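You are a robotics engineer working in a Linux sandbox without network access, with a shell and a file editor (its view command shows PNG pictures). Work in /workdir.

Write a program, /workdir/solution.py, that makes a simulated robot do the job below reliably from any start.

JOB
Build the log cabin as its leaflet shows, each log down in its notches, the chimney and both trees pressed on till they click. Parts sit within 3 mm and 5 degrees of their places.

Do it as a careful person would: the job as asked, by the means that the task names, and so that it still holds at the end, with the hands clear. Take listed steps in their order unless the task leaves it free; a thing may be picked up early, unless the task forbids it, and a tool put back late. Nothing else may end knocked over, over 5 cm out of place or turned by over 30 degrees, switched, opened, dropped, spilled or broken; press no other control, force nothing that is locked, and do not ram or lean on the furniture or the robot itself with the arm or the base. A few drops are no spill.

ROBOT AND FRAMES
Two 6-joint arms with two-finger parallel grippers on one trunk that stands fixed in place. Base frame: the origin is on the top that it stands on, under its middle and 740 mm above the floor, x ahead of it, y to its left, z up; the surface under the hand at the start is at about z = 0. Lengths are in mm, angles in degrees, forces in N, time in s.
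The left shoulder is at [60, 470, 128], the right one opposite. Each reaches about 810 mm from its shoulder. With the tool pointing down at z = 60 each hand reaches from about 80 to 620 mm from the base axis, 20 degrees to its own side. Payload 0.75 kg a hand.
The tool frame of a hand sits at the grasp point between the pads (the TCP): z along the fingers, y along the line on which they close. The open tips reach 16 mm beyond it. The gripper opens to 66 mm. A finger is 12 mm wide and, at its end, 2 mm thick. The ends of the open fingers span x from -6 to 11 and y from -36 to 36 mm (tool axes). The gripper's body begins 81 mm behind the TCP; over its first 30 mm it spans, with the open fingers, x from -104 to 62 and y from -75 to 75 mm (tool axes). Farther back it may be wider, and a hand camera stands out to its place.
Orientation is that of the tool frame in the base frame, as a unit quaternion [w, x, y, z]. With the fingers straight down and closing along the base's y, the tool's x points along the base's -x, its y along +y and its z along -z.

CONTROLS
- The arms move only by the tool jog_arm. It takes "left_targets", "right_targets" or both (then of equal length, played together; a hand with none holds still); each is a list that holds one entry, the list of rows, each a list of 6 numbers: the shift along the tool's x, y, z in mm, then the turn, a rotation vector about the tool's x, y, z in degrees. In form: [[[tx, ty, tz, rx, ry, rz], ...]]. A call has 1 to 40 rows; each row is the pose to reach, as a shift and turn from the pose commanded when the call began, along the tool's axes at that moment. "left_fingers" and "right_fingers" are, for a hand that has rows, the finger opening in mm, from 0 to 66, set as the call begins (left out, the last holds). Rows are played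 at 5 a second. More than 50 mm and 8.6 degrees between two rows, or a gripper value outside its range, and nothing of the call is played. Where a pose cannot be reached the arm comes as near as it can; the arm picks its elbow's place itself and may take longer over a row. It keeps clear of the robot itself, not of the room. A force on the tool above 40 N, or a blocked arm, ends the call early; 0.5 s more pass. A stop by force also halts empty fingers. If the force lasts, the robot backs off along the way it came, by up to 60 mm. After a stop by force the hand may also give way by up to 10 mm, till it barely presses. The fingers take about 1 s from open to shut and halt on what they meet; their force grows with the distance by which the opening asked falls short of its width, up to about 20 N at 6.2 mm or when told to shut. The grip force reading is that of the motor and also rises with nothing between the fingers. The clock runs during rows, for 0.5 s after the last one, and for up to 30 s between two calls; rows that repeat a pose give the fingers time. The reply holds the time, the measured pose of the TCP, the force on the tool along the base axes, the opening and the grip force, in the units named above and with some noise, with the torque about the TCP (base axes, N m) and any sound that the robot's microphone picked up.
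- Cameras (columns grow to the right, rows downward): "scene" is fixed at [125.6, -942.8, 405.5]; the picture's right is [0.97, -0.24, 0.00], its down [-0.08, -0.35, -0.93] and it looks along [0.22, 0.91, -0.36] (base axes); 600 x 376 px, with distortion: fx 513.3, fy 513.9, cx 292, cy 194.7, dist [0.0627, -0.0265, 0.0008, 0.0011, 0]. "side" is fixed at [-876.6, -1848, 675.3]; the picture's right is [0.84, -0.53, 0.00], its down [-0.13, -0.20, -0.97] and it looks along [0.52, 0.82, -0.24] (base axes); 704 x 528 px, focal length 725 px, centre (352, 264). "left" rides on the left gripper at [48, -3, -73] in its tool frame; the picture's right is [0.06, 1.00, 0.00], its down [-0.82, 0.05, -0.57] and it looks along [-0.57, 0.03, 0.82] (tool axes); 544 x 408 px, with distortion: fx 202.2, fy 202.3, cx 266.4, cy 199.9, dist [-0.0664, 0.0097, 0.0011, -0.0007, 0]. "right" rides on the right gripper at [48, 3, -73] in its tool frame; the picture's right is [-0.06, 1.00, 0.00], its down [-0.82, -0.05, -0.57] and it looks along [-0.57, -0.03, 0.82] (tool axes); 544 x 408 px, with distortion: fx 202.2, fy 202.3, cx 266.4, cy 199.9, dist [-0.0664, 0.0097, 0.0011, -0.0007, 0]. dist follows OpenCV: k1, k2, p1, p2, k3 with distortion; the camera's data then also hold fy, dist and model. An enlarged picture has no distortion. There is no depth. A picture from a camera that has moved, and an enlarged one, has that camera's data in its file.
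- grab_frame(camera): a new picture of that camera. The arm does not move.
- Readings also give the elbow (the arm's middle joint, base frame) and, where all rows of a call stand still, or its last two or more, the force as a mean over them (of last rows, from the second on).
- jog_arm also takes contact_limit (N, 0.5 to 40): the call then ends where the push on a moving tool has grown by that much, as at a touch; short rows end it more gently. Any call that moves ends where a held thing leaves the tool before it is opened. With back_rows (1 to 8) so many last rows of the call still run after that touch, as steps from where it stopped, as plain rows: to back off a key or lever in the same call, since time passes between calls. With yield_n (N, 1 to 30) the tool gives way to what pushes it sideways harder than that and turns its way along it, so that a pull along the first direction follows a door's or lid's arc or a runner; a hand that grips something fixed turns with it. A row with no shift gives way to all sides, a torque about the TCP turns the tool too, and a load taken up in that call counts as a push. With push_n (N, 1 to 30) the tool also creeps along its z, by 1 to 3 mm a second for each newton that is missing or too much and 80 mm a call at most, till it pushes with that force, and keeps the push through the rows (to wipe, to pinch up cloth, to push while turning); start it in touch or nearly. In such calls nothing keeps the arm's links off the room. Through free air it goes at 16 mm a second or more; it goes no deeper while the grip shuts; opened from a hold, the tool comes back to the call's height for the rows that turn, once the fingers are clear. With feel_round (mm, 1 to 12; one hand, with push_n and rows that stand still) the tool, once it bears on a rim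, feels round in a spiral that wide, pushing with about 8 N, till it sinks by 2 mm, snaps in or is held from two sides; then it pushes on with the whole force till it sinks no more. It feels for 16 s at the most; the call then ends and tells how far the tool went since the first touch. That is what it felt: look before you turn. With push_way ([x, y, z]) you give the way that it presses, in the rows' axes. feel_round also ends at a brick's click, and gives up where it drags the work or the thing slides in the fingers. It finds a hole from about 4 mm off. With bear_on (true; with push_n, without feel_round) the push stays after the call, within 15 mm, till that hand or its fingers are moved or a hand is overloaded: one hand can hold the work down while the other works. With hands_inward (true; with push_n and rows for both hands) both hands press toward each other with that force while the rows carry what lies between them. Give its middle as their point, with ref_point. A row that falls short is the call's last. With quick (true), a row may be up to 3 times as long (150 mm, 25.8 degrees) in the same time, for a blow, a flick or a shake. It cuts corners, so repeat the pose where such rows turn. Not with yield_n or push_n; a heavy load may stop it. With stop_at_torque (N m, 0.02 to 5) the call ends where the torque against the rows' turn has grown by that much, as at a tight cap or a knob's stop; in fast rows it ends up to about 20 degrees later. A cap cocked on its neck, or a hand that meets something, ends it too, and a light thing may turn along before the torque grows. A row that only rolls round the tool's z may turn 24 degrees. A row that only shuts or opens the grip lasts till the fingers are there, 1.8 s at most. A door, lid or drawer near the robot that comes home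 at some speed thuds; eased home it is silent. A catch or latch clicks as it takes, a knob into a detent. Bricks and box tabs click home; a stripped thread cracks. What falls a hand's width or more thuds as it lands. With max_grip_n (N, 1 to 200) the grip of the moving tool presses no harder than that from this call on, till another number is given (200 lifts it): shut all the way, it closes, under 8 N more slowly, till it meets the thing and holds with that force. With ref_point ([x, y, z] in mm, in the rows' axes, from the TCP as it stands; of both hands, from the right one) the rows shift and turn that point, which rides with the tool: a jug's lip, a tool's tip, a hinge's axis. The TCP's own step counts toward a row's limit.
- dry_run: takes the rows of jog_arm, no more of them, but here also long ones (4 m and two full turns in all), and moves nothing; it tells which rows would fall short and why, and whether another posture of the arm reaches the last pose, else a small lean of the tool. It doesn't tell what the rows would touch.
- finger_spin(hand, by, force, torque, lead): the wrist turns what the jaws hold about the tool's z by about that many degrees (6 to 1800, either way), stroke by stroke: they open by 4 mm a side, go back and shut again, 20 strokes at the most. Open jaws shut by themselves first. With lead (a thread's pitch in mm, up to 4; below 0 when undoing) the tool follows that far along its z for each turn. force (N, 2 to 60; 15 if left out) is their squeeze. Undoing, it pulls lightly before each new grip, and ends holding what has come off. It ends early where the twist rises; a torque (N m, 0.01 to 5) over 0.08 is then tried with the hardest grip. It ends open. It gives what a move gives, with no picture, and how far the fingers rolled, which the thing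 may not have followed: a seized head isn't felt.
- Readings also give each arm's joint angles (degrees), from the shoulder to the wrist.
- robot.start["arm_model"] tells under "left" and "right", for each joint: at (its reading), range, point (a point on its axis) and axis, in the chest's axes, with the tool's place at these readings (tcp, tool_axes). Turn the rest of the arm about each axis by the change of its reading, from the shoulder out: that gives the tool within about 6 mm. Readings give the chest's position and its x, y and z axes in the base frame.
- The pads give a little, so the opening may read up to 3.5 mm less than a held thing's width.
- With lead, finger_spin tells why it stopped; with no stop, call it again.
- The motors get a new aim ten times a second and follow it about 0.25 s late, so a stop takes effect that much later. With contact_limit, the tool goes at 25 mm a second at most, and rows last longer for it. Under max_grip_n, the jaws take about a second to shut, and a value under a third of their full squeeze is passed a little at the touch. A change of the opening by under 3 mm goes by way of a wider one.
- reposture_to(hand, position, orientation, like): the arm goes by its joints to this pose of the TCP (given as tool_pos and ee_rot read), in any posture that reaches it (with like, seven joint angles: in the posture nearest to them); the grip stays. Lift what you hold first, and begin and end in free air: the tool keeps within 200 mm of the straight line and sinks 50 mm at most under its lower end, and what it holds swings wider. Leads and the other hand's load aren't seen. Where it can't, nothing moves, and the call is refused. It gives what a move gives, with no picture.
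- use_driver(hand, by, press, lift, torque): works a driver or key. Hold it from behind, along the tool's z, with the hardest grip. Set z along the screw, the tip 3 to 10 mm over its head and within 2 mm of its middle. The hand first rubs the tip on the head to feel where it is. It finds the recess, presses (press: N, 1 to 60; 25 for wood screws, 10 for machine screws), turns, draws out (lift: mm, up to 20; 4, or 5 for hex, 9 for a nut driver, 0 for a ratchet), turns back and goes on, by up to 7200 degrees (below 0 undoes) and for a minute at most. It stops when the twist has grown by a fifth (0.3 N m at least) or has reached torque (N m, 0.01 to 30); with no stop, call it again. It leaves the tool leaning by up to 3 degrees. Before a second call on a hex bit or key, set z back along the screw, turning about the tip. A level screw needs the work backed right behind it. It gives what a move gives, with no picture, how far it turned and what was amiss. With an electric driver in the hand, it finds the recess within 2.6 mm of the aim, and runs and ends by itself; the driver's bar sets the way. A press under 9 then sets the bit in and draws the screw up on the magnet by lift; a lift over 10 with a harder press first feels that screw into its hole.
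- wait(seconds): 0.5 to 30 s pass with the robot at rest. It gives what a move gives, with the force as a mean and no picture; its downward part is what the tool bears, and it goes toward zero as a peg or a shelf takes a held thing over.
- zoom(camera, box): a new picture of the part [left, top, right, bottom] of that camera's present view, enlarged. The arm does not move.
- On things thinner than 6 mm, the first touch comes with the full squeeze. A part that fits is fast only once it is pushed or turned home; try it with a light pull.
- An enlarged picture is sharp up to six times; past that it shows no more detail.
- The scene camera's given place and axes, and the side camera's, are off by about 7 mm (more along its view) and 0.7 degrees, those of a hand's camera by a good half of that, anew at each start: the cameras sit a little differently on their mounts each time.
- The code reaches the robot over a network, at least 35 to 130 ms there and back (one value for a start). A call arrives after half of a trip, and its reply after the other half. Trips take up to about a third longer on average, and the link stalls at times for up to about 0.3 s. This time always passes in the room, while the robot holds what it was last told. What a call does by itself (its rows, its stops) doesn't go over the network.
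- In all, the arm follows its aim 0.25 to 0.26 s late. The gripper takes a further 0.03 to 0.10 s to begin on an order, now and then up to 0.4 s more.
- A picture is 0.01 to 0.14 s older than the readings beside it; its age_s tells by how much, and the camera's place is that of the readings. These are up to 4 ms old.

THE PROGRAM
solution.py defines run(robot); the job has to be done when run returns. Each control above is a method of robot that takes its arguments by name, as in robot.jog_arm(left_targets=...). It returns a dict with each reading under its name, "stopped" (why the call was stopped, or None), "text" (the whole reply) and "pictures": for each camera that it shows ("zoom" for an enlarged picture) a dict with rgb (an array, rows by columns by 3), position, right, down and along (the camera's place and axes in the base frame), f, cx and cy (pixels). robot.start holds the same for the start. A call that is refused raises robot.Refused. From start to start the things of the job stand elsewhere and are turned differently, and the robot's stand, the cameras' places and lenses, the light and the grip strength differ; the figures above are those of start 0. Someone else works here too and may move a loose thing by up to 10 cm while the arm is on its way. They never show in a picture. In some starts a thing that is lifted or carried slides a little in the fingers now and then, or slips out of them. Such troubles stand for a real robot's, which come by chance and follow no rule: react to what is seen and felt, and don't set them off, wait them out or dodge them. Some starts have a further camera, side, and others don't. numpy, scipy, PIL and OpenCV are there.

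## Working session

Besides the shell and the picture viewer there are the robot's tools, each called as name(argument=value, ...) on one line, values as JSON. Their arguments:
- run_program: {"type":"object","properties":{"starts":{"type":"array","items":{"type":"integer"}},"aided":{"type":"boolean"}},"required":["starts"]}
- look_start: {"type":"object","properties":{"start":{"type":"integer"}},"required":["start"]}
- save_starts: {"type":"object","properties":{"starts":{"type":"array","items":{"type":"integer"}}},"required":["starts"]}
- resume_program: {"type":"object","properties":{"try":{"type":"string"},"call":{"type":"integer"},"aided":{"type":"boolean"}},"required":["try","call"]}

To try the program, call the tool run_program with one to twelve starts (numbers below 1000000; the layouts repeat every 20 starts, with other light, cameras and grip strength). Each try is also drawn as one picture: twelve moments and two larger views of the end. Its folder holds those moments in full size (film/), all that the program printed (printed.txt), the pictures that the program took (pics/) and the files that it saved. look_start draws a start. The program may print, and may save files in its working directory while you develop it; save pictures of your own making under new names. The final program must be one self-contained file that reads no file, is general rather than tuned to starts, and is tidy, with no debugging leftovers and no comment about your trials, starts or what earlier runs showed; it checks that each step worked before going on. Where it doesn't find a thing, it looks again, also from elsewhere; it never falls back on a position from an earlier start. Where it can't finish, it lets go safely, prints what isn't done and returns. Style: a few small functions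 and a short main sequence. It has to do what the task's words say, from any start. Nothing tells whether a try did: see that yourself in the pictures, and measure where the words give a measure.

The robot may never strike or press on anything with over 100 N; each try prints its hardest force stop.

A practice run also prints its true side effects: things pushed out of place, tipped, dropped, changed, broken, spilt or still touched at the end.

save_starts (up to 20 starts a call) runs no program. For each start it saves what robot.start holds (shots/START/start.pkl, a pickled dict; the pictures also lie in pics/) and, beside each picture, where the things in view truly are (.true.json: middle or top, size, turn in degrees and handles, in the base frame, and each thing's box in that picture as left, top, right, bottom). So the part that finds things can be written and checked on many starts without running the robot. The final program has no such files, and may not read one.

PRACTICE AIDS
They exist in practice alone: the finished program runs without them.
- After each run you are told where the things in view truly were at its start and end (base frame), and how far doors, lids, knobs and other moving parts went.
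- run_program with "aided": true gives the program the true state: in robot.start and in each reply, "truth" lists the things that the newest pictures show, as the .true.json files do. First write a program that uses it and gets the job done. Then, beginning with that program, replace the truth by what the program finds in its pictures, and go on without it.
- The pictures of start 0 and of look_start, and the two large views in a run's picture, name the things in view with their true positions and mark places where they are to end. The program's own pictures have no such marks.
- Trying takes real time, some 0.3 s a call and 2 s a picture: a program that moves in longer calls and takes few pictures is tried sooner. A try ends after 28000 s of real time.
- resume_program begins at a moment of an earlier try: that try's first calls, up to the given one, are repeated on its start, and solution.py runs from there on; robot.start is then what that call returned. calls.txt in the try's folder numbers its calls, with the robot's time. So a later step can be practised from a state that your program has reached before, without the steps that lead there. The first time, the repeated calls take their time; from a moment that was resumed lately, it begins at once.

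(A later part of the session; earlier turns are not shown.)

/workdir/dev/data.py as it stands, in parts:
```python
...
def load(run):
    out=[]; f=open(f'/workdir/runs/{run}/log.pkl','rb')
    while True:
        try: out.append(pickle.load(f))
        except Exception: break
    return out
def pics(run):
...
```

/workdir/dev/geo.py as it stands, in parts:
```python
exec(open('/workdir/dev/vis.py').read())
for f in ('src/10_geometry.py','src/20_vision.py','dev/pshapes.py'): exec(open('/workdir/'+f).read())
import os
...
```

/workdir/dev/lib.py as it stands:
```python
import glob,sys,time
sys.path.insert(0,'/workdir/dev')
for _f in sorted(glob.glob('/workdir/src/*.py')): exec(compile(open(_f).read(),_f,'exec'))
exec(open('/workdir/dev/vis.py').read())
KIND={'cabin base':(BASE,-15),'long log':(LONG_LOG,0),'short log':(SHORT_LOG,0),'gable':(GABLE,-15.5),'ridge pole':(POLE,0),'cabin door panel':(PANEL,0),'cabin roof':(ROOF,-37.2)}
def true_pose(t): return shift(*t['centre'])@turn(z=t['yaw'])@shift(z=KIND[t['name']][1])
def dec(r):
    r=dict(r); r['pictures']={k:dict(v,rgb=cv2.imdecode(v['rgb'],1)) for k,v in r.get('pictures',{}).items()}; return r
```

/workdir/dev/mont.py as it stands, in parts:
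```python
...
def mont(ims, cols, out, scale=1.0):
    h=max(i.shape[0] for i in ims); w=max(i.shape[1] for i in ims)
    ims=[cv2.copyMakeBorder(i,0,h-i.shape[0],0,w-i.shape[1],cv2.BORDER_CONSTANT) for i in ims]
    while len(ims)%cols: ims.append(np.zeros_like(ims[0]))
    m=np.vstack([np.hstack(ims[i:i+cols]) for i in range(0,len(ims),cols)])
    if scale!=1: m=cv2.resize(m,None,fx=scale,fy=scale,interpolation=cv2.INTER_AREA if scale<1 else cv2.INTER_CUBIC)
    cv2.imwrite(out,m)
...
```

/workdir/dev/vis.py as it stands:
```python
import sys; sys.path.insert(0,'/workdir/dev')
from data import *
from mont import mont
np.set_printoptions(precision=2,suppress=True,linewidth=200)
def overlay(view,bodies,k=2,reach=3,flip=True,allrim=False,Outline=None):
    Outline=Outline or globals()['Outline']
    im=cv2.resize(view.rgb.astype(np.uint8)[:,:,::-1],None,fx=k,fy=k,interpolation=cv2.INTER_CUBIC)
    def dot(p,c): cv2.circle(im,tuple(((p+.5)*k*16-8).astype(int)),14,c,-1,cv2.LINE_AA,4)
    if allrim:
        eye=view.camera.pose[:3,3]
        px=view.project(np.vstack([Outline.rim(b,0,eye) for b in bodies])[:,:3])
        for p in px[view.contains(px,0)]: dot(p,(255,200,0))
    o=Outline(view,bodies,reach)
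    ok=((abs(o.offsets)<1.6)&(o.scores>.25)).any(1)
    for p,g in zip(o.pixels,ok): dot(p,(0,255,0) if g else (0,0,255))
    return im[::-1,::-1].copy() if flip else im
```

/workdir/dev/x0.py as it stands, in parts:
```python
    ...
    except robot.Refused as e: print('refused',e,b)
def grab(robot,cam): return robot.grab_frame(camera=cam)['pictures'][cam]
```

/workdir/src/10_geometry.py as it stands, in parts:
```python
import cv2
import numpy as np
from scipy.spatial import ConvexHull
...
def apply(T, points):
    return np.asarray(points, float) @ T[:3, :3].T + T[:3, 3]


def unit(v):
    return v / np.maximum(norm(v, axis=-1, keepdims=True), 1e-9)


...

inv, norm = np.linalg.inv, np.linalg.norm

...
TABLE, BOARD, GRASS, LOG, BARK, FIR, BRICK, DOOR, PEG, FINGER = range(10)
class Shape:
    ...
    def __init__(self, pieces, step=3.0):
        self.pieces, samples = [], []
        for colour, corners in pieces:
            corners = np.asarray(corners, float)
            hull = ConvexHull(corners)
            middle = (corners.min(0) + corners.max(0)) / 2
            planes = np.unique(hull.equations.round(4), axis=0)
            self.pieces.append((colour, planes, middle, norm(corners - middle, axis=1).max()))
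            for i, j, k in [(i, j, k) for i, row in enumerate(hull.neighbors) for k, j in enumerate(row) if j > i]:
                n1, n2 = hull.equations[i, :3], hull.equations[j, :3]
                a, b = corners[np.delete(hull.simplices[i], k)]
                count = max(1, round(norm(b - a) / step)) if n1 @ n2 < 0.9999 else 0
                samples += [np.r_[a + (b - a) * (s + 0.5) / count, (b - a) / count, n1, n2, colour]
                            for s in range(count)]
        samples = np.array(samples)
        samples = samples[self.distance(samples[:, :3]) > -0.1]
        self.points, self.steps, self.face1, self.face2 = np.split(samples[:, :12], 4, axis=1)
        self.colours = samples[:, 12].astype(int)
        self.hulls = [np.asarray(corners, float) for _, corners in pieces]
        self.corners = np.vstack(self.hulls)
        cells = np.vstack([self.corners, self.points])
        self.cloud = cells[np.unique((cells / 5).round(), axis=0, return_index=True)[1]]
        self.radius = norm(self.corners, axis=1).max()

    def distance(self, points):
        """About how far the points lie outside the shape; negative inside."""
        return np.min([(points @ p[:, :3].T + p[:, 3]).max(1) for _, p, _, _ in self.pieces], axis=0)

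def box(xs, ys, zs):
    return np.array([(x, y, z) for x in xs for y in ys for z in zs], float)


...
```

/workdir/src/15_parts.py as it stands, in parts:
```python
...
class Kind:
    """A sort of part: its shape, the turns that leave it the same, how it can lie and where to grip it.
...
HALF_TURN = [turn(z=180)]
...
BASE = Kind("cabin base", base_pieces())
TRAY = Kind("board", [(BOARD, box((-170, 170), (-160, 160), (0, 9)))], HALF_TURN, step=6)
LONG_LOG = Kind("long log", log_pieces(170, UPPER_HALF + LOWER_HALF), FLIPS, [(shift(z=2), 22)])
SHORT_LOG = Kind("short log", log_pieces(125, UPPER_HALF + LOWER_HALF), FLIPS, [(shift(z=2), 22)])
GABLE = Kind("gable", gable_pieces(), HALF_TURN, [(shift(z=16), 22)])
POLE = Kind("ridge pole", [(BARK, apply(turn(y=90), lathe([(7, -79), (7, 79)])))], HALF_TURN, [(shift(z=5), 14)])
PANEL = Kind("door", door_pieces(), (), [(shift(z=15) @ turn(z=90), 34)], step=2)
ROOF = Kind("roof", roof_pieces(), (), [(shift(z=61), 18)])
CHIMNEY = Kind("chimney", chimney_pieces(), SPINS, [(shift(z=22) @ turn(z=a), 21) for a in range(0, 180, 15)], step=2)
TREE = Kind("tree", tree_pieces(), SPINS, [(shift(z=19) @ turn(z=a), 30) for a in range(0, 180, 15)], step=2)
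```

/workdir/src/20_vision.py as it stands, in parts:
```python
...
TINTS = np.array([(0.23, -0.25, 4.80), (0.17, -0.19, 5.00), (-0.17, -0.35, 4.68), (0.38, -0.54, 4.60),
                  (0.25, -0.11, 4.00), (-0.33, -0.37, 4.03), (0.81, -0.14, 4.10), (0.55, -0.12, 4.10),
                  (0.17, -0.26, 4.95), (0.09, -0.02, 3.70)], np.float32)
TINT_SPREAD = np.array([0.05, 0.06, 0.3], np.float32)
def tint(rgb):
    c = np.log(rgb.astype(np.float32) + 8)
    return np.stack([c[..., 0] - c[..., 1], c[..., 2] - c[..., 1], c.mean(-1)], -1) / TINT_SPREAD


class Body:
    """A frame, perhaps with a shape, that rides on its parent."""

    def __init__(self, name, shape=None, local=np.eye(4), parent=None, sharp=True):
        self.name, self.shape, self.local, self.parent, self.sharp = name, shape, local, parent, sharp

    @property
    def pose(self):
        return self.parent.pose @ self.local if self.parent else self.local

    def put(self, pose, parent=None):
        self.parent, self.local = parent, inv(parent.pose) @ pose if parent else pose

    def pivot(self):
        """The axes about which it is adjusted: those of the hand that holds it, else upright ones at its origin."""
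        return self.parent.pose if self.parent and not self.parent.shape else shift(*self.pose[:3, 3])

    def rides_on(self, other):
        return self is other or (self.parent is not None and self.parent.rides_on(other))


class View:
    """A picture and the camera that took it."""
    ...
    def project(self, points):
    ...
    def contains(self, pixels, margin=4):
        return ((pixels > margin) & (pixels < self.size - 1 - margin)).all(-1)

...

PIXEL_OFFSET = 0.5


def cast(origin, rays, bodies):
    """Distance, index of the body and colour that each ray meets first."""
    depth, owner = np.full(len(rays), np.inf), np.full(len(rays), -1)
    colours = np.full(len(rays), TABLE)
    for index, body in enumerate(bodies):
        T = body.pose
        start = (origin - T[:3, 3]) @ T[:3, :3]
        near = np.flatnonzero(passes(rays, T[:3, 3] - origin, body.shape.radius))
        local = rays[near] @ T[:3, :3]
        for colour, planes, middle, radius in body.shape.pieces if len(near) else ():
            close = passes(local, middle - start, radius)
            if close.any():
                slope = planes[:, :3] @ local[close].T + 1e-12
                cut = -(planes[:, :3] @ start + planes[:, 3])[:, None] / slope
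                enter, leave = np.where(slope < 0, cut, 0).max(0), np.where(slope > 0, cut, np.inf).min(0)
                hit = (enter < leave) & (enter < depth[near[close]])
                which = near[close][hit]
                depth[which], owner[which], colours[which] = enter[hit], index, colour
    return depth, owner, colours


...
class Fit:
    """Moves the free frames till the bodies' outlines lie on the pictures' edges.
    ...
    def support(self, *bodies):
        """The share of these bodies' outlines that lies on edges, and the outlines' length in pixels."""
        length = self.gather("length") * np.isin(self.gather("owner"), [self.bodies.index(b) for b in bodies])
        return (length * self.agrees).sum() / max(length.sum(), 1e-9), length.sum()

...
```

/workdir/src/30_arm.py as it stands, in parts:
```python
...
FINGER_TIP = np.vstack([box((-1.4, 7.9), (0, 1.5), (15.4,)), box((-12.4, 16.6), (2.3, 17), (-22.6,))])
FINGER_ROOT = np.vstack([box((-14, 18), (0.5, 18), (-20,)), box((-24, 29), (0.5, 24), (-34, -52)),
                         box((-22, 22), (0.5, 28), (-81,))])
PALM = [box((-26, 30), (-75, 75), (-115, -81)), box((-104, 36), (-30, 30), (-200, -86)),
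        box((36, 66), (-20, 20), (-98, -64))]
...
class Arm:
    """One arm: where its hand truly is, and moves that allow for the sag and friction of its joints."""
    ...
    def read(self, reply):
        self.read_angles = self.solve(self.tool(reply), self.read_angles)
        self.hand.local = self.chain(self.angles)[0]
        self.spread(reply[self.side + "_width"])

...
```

View /tmp/m.png

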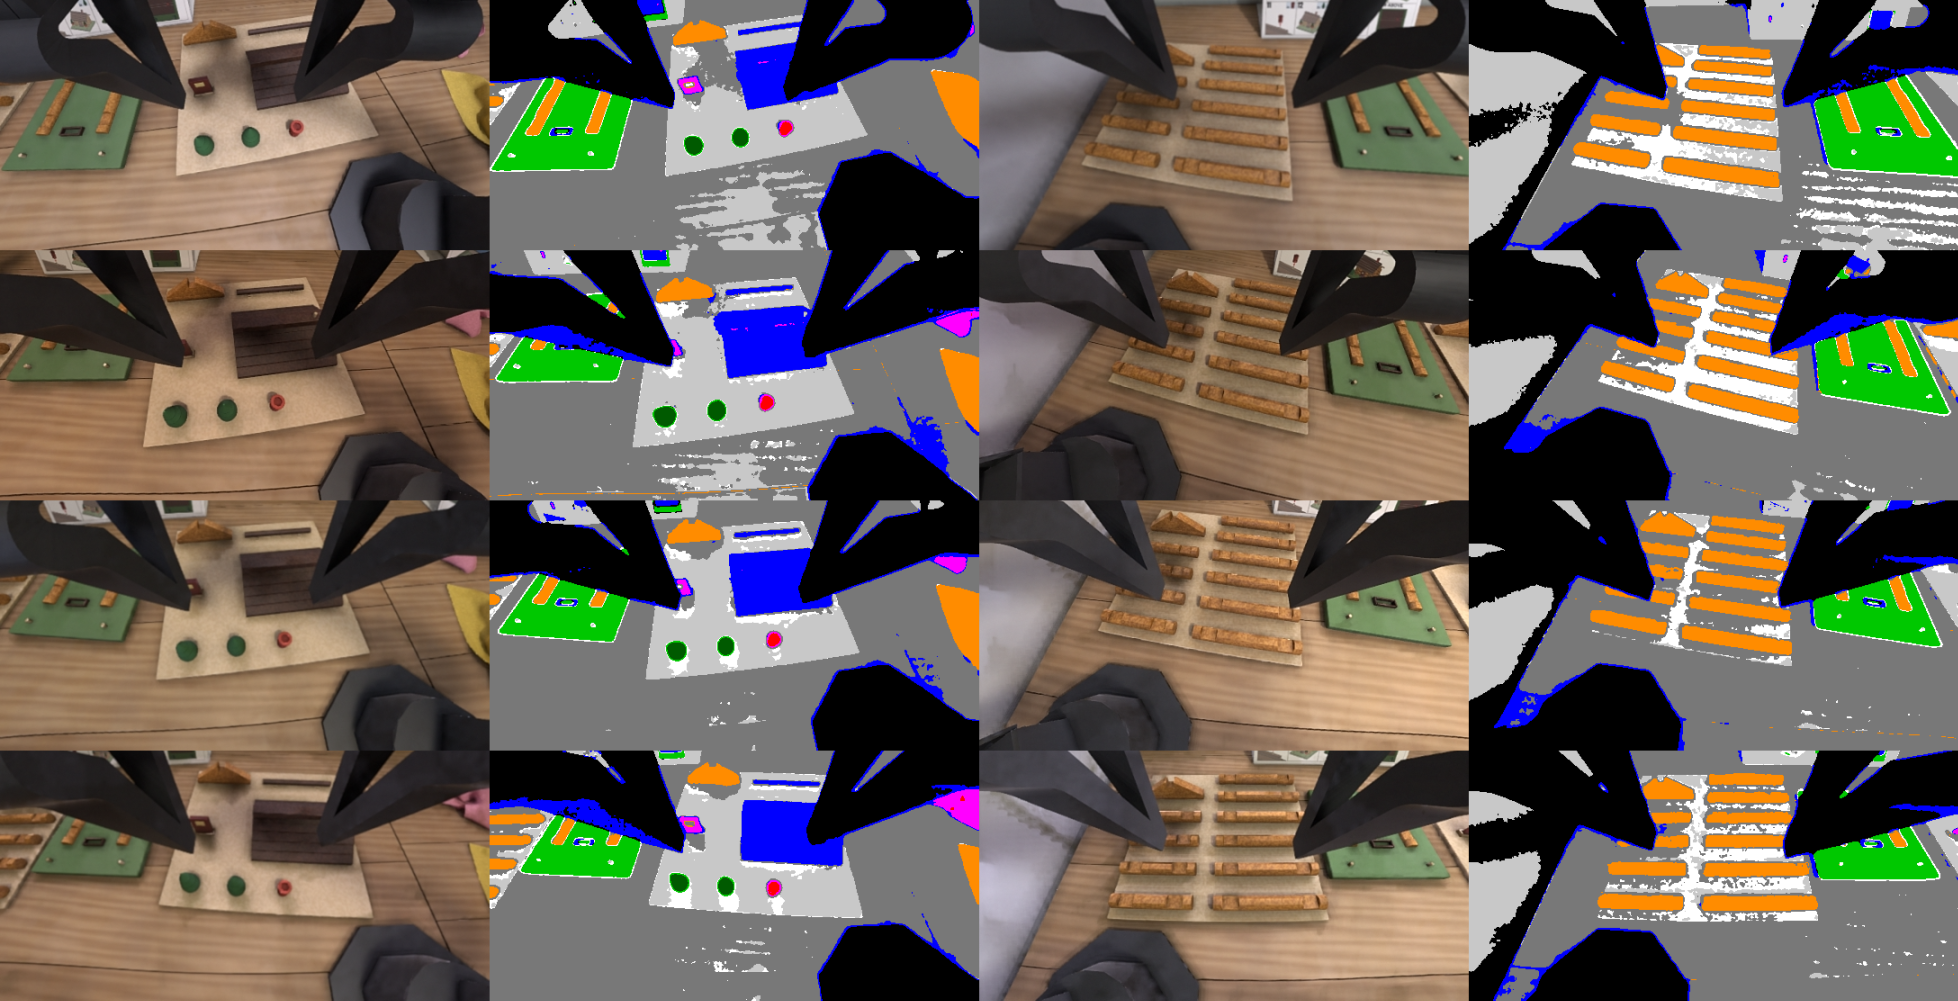

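```bash
cd /workdir && python3 - <<'E'
import re
p='src/10_geometry.py'; s=open(p).read()
s=s.replace("import cv2\nimport numpy","from functools import cached_property\nfrom itertools import product\n\nimport cv2\nimport numpy")
s=s.replace("""        self.radius = norm(self.corners, axis=1).max()
""","""        self.radius = norm(self.corners, axis=1).max()
        self.colour = pieces[0][0]
        core = (self.points - 2 * unit(self.face1 + self.face2))[self.colours == self.colour]
        self.core = random.permutation(core)[:100]
""")
s=s.replace("inv, norm = np.linalg.inv, np.linalg.norm","inv, norm, random = np.linalg.inv, np.linalg.norm, np.random.default_rng(0)")
open(p,'w').write(s)
p='src/15_parts.py'; s=open(p).read()
s=s.replace('''TRAY = Kind("board", [(BOARD, box((-170, 170), (-160, 160), (0, 9)))], HALF_TURN, step=6)\n''','')
open(p,'w').write(s)
p='src/20_vision.py'; s=open(p).read()
s=s.replace('''

PIXEL_OFFSET = 0.5
''','''
    @cached_property
    def likeness(self):
        """For each pixel and colour, from -1 (another colour fits it better) to 1 (none does)."""
        seen, centres = tint(cv2.GaussianBlur(self.rgb, (0, 0), 0.7)), TINTS / TINT_SPREAD
        samples = seen[::8, ::8].reshape(-1, 3)
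        for _ in range(8):
            nearest = norm(samples[:, None] - centres, axis=2).argmin(1)
            lit = nearest != FINGER
            centres = centres + (np.median((samples - centres[nearest])[lit], axis=0) if lit.any() else 0)
        misfit = (centres ** 2).sum(1) - 2 * seen @ centres.T
        best = misfit.min(2, keepdims=True)
        second = np.where(misfit == best, np.inf, misfit).min(2, keepdims=True)
        return np.tanh((np.where(misfit == best, second, best) - misfit) / 4)

    def cells(self, pixels):
        column, row = np.moveaxis(pixels.round().astype(int).clip(0, self.size - 1), -1, 0)
        return row, column

    def in_sight(self, body, bodies):
        """The pixels at which the body's main colour should show."""
        points, eye = apply(body.pose, body.shape.core), self.camera.pose[:3, 3]
        points = points[self.contains(self.project(points))]
        _, owner, colours = cast(eye, unit(points - eye), bodies)
        return self.project(points[(owner == bodies.index(body)) & (colours == body.shape.colour)])


PIXEL_OFFSET = 0.5
''')
open(p,'w').write(s)
E
cat > src/25_search.py <<'E'


# ---------------------------------------------------------------- finding parts


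class Search:
    """Looks in views for patches of a part's colour and shape that no known body accounts for."""

    def __init__(self, views, bodies):
        self.views = views
        self.rays = [view.rays(np.mgrid[1:view.size[0] + 2:3, 1:view.size[1] + 2:3].T.reshape(-1, 2)) for view in views]
        self.depth = [np.full((view.size[::-1] + 3) // 3, np.inf) for view in views]
        self.taken = [np.zeros(depth.shape + (len(TINTS),), bool) for depth in self.depth]
        self.account_for(bodies)

    def account_for(self, bodies):
        for view, rays, depth, taken in zip(self.views, self.rays, self.depth, self.taken):
            met, _, colours = [a.reshape(depth.shape) for a in cast(view.camera.pose[:3, 3], rays, bodies)]
            for colour in np.unique(colours[met < depth]):
                taken[..., colour] |= cv2.dilate(np.uint8((met < depth) & (colours == colour)), CROSS) > 0
            np.minimum(depth, met, out=depth)

    def score(self, shape, poses):
        """From -1 to 1: how well the shape at each pose lies on patches of its colour."""
        points = (shape.core @ poses[:, :3, :3].transpose(0, 2, 1) + poses[:, None, :3, 3]).reshape(-1, 3)
        total = 0
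        for view, depth, taken in zip(self.views, self.depth, self.taken):
            pixels = view.project(points)
            row, column = view.cells(pixels)
            shows = view.contains(pixels, 0) & (norm(points - view.camera.pose[:3, 3], axis=1)
                                                < depth[row // 3, column // 3] + 5)
            total += shows * np.minimum(view.likeness[row, column, shape.colour],
                                        ~taken[row // 3, column // 3, shape.colour])
        return total.reshape(len(poses), -1).mean(1) / len(self.views)

    def guesses(self, kind, rests, count=600):
        view, (rows, columns) = self.views[0], np.nonzero(self.views[0].likeness[1::3, 1::3, kind.colour] > 0.6)
        free = np.c_[columns, rows][~self.taken[0][rows, columns, kind.colour]]
        if len(free) < 3:
            return np.zeros((0, 4, 4))
        eye, rays = view.camera.pose[:3, 3], view.rays(random.choice(free, count) * 3 + 1)
        poses = jiggled(random.choice(rests, count), kind.shape, [0, 0, 0, 0, 0, 360])
        middles = (poses @ np.r_[kind.shape.core.mean(0), 1])[:, :3]
        poses[:, :3, 3] += eye + rays * (middles[:, 2:] + FLOOR - eye[2]) / np.minimum(rays[:, 2:], -0.01) - middles
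        return poses[in_work_area(poses[:, :3, 3])]

    def improve(self, shape, poses, spread):
        """The best pose near the given ones, and its score."""
        for scale in np.geomspace(1, 0.04, 9):
            poses = poses[np.argsort(-self.score(shape, poses))[:30]]
            poses = np.vstack([poses, jiggled(random.choice(poses, 270), shape, np.multiply(spread, scale))])
        return poses[0], self.score(shape, poses[:1])[0]

    def find(self, kind, rests):
        poses, size = self.guesses(kind, rests), kind.shape.radius / 4
        return self.improve(kind.shape, poses, [size, size, 0, 0, 0, 20]) if len(poses) else (None, -1)


CROSS = cv2.getStructuringElement(cv2.MORPH_CROSS, (3, 3))
FLOOR = 9  # midway between the table and the top of the base plate


def in_work_area(points):
    return (points[..., 0] > 80) & (points[..., 0] < 640) & (abs(points[..., 1]) < 640)


def jiggled(poses, shape, spread):
    """The poses, shifted and turned at random about the shape's middle."""
    moves, middle, poses = random.normal(size=(len(poses), 6)) * spread, shape.core.mean(0), poses.copy()
    turned = Rotation.from_rotvec(moves[:, 3:], degrees=True).as_matrix() @ poses[:, :3, :3]
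    poses[:, :3, 3] += moves[:, :3] + (poses[:, :3, :3] - turned) @ middle
    poses[:, :3, :3] = turned
    return poses
E
cat > /tmp/d1.py <<'E'
exec(open('/workdir/dev/lib.py').read())
ims=[]
for s in range(4,14):
    L=[(n,k,dec(r)) for n,k,r in load(f'008_start{s}')]
    class Rb: start=L[0][2]
    arms={c:Arm(Rb,c) for c in('left','right')}
    for i,(n,k,r) in enumerate(L):
        if n=='jog_arm':
            for a in arms.values(): a.read(r)
        if n=='grab_frame' and i in(4,10):
            arm=arms[k['camera']]; view=View(r['pictures'][arm.side],arm.camera)
            bodies=arms['left'].gripper+arms['right'].gripper
            t=time.time(); S=Search([view],bodies); out=[]
            for kind,cnt in [(BASE,1),(ROOF,1),(GABLE,2),(LONG_LOG,6),(SHORT_LOG,4),(POLE,1),(TREE,2),(CHIMNEY,1),(PANEL,1)]:
                for j in range(cnt):
                    pose,sc=S.find(kind,kind.rests)
                    if sc<0.3: 
                        if sc>0: out.append(f'({kind.name[:6]} {sc:.2f})')
                        break
                    b=Body(kind.name,kind.shape,pose); 
                    free={b:[8,8,3,.5,.5,5]}
                    if kind is BASE: free={b:[30,30,.01,.01,.01,8],arm.hand:[6,6,6,3,3,3]}
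                    f=Fit([view],bodies+[b],free,(12,6,3) if kind is BASE else (6,3))
                    sup=f.support(b); sc2=S.score(kind.shape,b.pose[None])[0]
                    out.append(f'{kind.name[:6]} {sc:.2f}/{sc2:.2f}/{sup[0]:.2f}')
                    if sup[0]<.6: out[-1]+='X'; break
                    bodies=bodies+[b]
                    if kind is BASE: S=Search([view],bodies)
                    else: S.account_for([b])
            if s<9: print(s,arm.side,f'{time.time()-t:.1f}s',', '.join(out))
            ims.append(overlay(view,bodies,k=1,Outline=Outline)[130:])
mont(ims[:12],3,'/tmp/m.png',1.1)
E
OMP_NUM_THREADS=1 python3 /tmp/d1.py
```

```text
4 right 0.5s 
4 left 0.4s 
5 right 0.6s 
5 left 0.5s 
6 right 0.6s 
6 left 0.4s 
7 right 0.4s 
7 left 0.4s 
8 right 0.4s 
8 left 0.4s 
```

View /tmp/m.png

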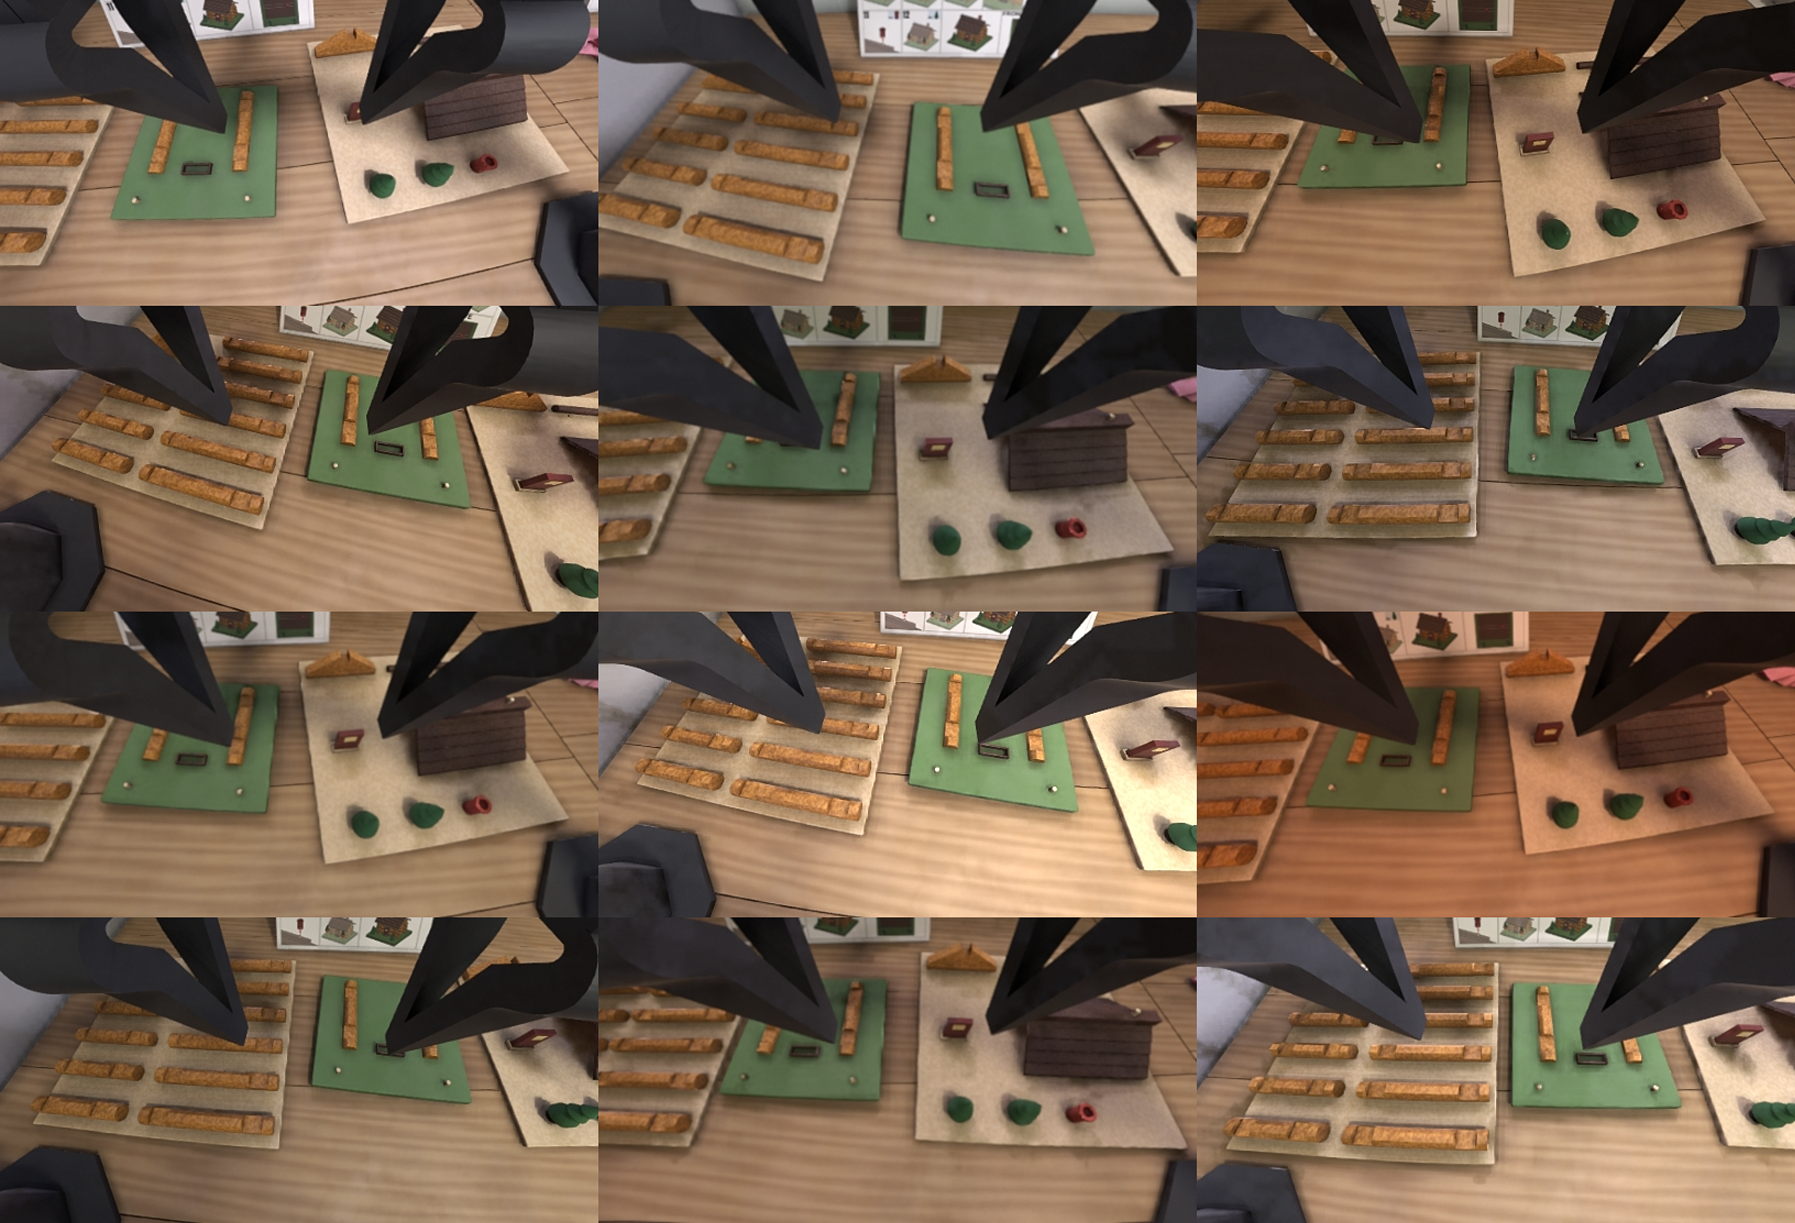

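```bash
cd /workdir && python3 - <<'E'
p='src/20_vision.py'; s=open(p).read()
s=s.replace("hit = (enter < leave) & (enter < depth[near[close]])","hit = (enter > 0) & (enter < leave) & (enter < depth[near[close]])")
s=s.replace('''        seen, centres = tint(cv2.GaussianBlur(self.rgb, (0, 0), 0.7)), TINTS / TINT_SPREAD
        samples = seen[::8, ::8].reshape(-1, 3)
        for _ in range(8):
            nearest = norm(samples[:, None] - centres, axis=2).argmin(1)
            lit = nearest != FINGER
            centres = centres + (np.median((samples - centres[nearest])[lit], axis=0) if lit.any() else 0)
        misfit = (centres ** 2).sum(1) - 2 * seen @ centres.T
''','''        seen = tint(cv2.GaussianBlur(self.rgb, (0, 0), 0.7))
        centres = palette(seen[::10, ::10].reshape(-1, 3))
        misfit = (centres ** 2).sum(1) - 2 * seen @ centres.T
''')
s=s.replace('''

class Body:''','''

def palette(samples):
    """The colours' tints under the colour cast that best explains the samples."""
    trials = []
    for cast in product((-2, 0, 2, 4), (-2, 0, 2), (0,)):
        for _ in range(6):
            misses = samples[:, None] - TINTS / TINT_SPREAD - cast
            nearest = norm(misses, axis=2).argmin(1)
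            misses = misses[np.arange(len(samples)), nearest]
            weight = 1 / (np.bincount(nearest)[nearest] + 0.05 * len(samples)) * np.where(nearest == FINGER, 0.2, 1)
            fits = weight * np.exp(-0.5 * (misses ** 2).sum(1))
            cast = cast + fits @ misses / (fits.sum() + 1e-9)
        trials.append((fits.sum() - 0.01 * cast @ cast, *cast))
    return (TINTS / TINT_SPREAD + max(trials)[1:]).astype(np.float32)


class Body:''')
open(p,'w').write(s)
p='src/30_arm.py'; s=open(p).read()
s=s.replace("box((-24, 29), (0.5, 24), (-34, -52)),\n                         box((-22, 22), (0.5, 28), (-81,))])","box((-24, 29), (0.5, 24), (-34,)),\n                         box((-28, 29), (0.5, 24), (-55,)), box((-22, 22), (0.5, 28), (-81,))])")
s=s.replace("PALM = [box((-26, 30), (-75, 75), (-115, -81)), box((-104, 36), (-30, 30), (-200, -86)),","PALM = [box((-26, 30), (-75, 75), (-115, -79)), box((-110, 36), (-30, 30), (-200, -90)),")
open(p,'w').write(s)
E
cat > /tmp/c2.py <<'E'
exec(open('/workdir/dev/lib.py').read())
for s in range(4,14):
    P=pics(f'008_start{s}')
    for side in ('left','right'):
        o=[]
        for i,c,v,last,tr,z in P:
            if c==side:
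                t=tint(cv2.GaussianBlur(v['rgb'].astype(np.float32),(0,0),0.7)); t0=time.time()
                o.append(palette(t[::10,::10].reshape(-1,3))[0]-TINTS[0]/TINT_SPREAD)
        print(s,side,np.mean(o,0),np.ptp(o,axis=0),round(time.time()-t0,2))
E
OMP_NUM_THREADS=1 python3 /tmp/c2.py; OMP_NUM_THREADS=1 python3 /tmp/d1.py
```

```text
4 left [-0.49  0.9  -0.04] [0.13 0.06 0.25] 0.06
4 right [-0.16  0.9   0.13] [0.36 0.17 0.33] 0.06
5 left [ 0.25 -0.35 -0.33] [0.15 0.21 0.27] 0.06
5 right [ 1.23 -0.76 -0.41] [0.16 0.16 0.16] 0.06
6 left [-0.7   1.32 -0.12] [0.28 0.19 0.33] 0.06
6 right [-0.75  0.9  -0.08] [0.26 0.15 0.72] 0.06
7 left [ 0.09 -0.02  0.43] [0.24 0.09 0.36] 0.06
7 right [-0.12 -0.15 -0.31] [0.16 0.17 0.55] 0.06
8 left [-0.36  0.   -0.63] [0.23 0.14 0.41] 0.06
8 right [ 4.19 -2.15 -0.64] [0.14 0.29 0.21] 0.07
9 left [-0.35  0.53  0.22] [0.15 0.16 0.46] 0.06
9 right [ 0.22  0.28 -0.18] [0.3  0.27 0.25] 0.06
10 left [ 0.16 -0.23  0.82] [0.24 0.36 0.44] 0.07
10 right [0.25 0.   0.31] [0.45 0.3  0.29] 0.06
11 left [0.97 0.16 0.01] [0.3  0.07 0.28] 0.06
11 right [-0.07  0.58  0.37] [0.18 0.25 0.41] 0.06
12 left [ 0.39  0.21 -0.14] [0.27 0.15 0.35] 0.07
12 right [0.32 0.21 0.3 ] [0.17 0.21 0.32] 0.06
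13 left [-0.68  1.16  0.54] [0.27 0.24 0.35] 0.06
13 right [-1.11  1.12  0.51] [0.3  0.17 0.06] 0.07
4 right 0.9s cabin  0.54/0.53/0.36X, (roof 0.22), gable 0.91/0.85/0.91, gable 0.65/0.59/0.76, long l 0.46/0.42/0.91, long l 0.47/0.44/0.78, long l 0.33/0.28/0.98, (long l 0.15), (short  0.29), ridge  0.97/0.95/0.48X, tree 0.81/0.42/1.00, tree 0.77/0.40/1.00, chimne 0.75/0.63/1.00, (door 0.23)
4 left 1.3s cabin  0.57/0.57/0.39X, (roof 0.02), gable 0.85/0.81/0.75, gable 0.87/0.81/0.89, long l 1.00/0.99/1.00, long l 1.00/1.00/0.82, long l 1.00/0.73/0.84, long l 1.00/0.73/0.93, long l 1.00/0.75/0.94, long l 0.89/0.83/0.92, short  1.00/0.98/0.31X, (ridge  0.10), door 0.48/0.46/0.73
5 right 0.8s cabin  0.46/0.57/0.37X, roof 0.56/0.51/0.11X, gable 1.00/1.00/0.86, gable 1.00/1.00/0.87, long l 0.73/0.72/0.45X, short  1.00/0.99/0.87, short  1.00/1.00/0.40X, ridge  0.99/0.99/0.00X, tree 0.75/0.38/0.73, tree 0.75/0.38/0.57X, chimne 0.80/0.67/0.88, door 0.36/0.22/0.62
5 left 1.3s cabin  0.51/0.46/0.35X, (roof 0.11), gable 0.87/0.80/0.63, gable 0.82/0.79/0.96, long l 0.98/0.94/0.85, long l 0.99/0.97/1.00, long l 0.80/0.81/0.85, long l 0.56/0.39/0.92, long l 0.51/0.52/0.86, long l 0.50/0.48/0.99, short  0.74/0.50/0.87, (short  0.27), ridge  0.36/0.35/0.00X, tree 0.43/0.40/0.32X, door 0.47/0.33/0.59X
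6 right 1.0s cabin  0.45/0.53/0.32X, roof 0.68/0.63/0.52X, gable 1.00/0.98/0.90, gable 1.00/0.98/0.85, long l 0.70/0.67/0.37X, short  1.00/1.00/0.90, short  1.00/0.99/1.00, short  1.00/1.00/1.00, short  1.00/1.00/1.00, ridge  0.98/0.98/0.00X, tree 0.81/0.56/0.93, tree 0.82/0.60/0.90, chimne 0.80/0.74/0.99, door 0.52/0.33/0.71
6 left 1.4s cabin  0.45/0.33/0.37X, (roof 0.19), gable 0.88/0.80/0.73, gable 0.89/0.63/0.74, long l 0.90/0.82/0.92, long l 0.92/0.91/0.98, long l 0.89/0.77/0.67, long l 0.90/0.84/0.95, long l 0.87/0.82/0.74, long l 0.79/0.70/0.88, short  1.00/1.00/0.99, short  1.00/0.89/1.00, short  1.00/1.00/1.00, short  0.95/0.91/0.93, ridge  0.52/0.39/0.23X, tree 0.75/0.56/0.51X, door 0.59/0.39/0.80
7 right 1.1s cabin  0.58/0.68/1.00, roof 0.45/0.31/0.38X, gable 1.00/1.00/0.98, gable 0.83/0.77/0.95, long l 0.52/0.52/1.00, (long l 0.28), short  0.46/0.43/1.00, (short  0.04), ridge  0.99/0.99/0.47X, tree 0.87/0.64/1.00, tree 0.86/0.77/1.00, chimne 0.66/0.58/1.00, door 0.55/0.31/0.97
7 left 1.3s cabin  0.74/0.76/1.00, (roof 0.02), gable 0.75/0.59/0.84, gable 0.76/0.71/0.62, long l 0.96/0.93/1.00, long l 0.76/0.75/0.85, long l 0.68/0.62/0.86, long l 0.60/0.53/0.90, long l 0.44/0.43/1.00, long l 0.44/0.36/0.98, (short  0.07), ridge  0.47/0.44/0.33X, tree 0.39/0.34/0.27X, door 0.59/0.48/0.91
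8 right 1.1s cabin  0.60/0.73/0.99, roof 0.38/0.33/0.23X, gable 1.00/1.00/0.93, gable 0.90/0.90/0.76, long l 0.63/0.58/0.96, (long l 0.26), short  0.53/0.49/0.93, (short  0.23), ridge  0.98/0.96/0.32X, tree 0.90/0.71/1.00, tree 0.83/0.71/1.00, chimne 0.93/0.89/0.98, door 0.73/0.59/0.99
8 left 1.4s cabin  0.51/0.71/0.36X, (roof 0.12), gable 0.88/0.85/0.87, gable 0.88/0.88/0.34X, long l 0.93/0.85/0.69, long l 0.86/0.79/0.76, long l 0.90/0.83/0.83, long l 0.95/0.88/1.00, long l 0.92/0.87/1.00, long l 0.95/0.88/1.00, short  1.00/1.00/1.00, short  1.00/1.00/1.00, short  0.99/0.97/1.00, short  0.99/0.98/1.00, ridge  0.41/0.36/0.26X, tree 0.68/0.49/0.41X, (door 0.16)
```

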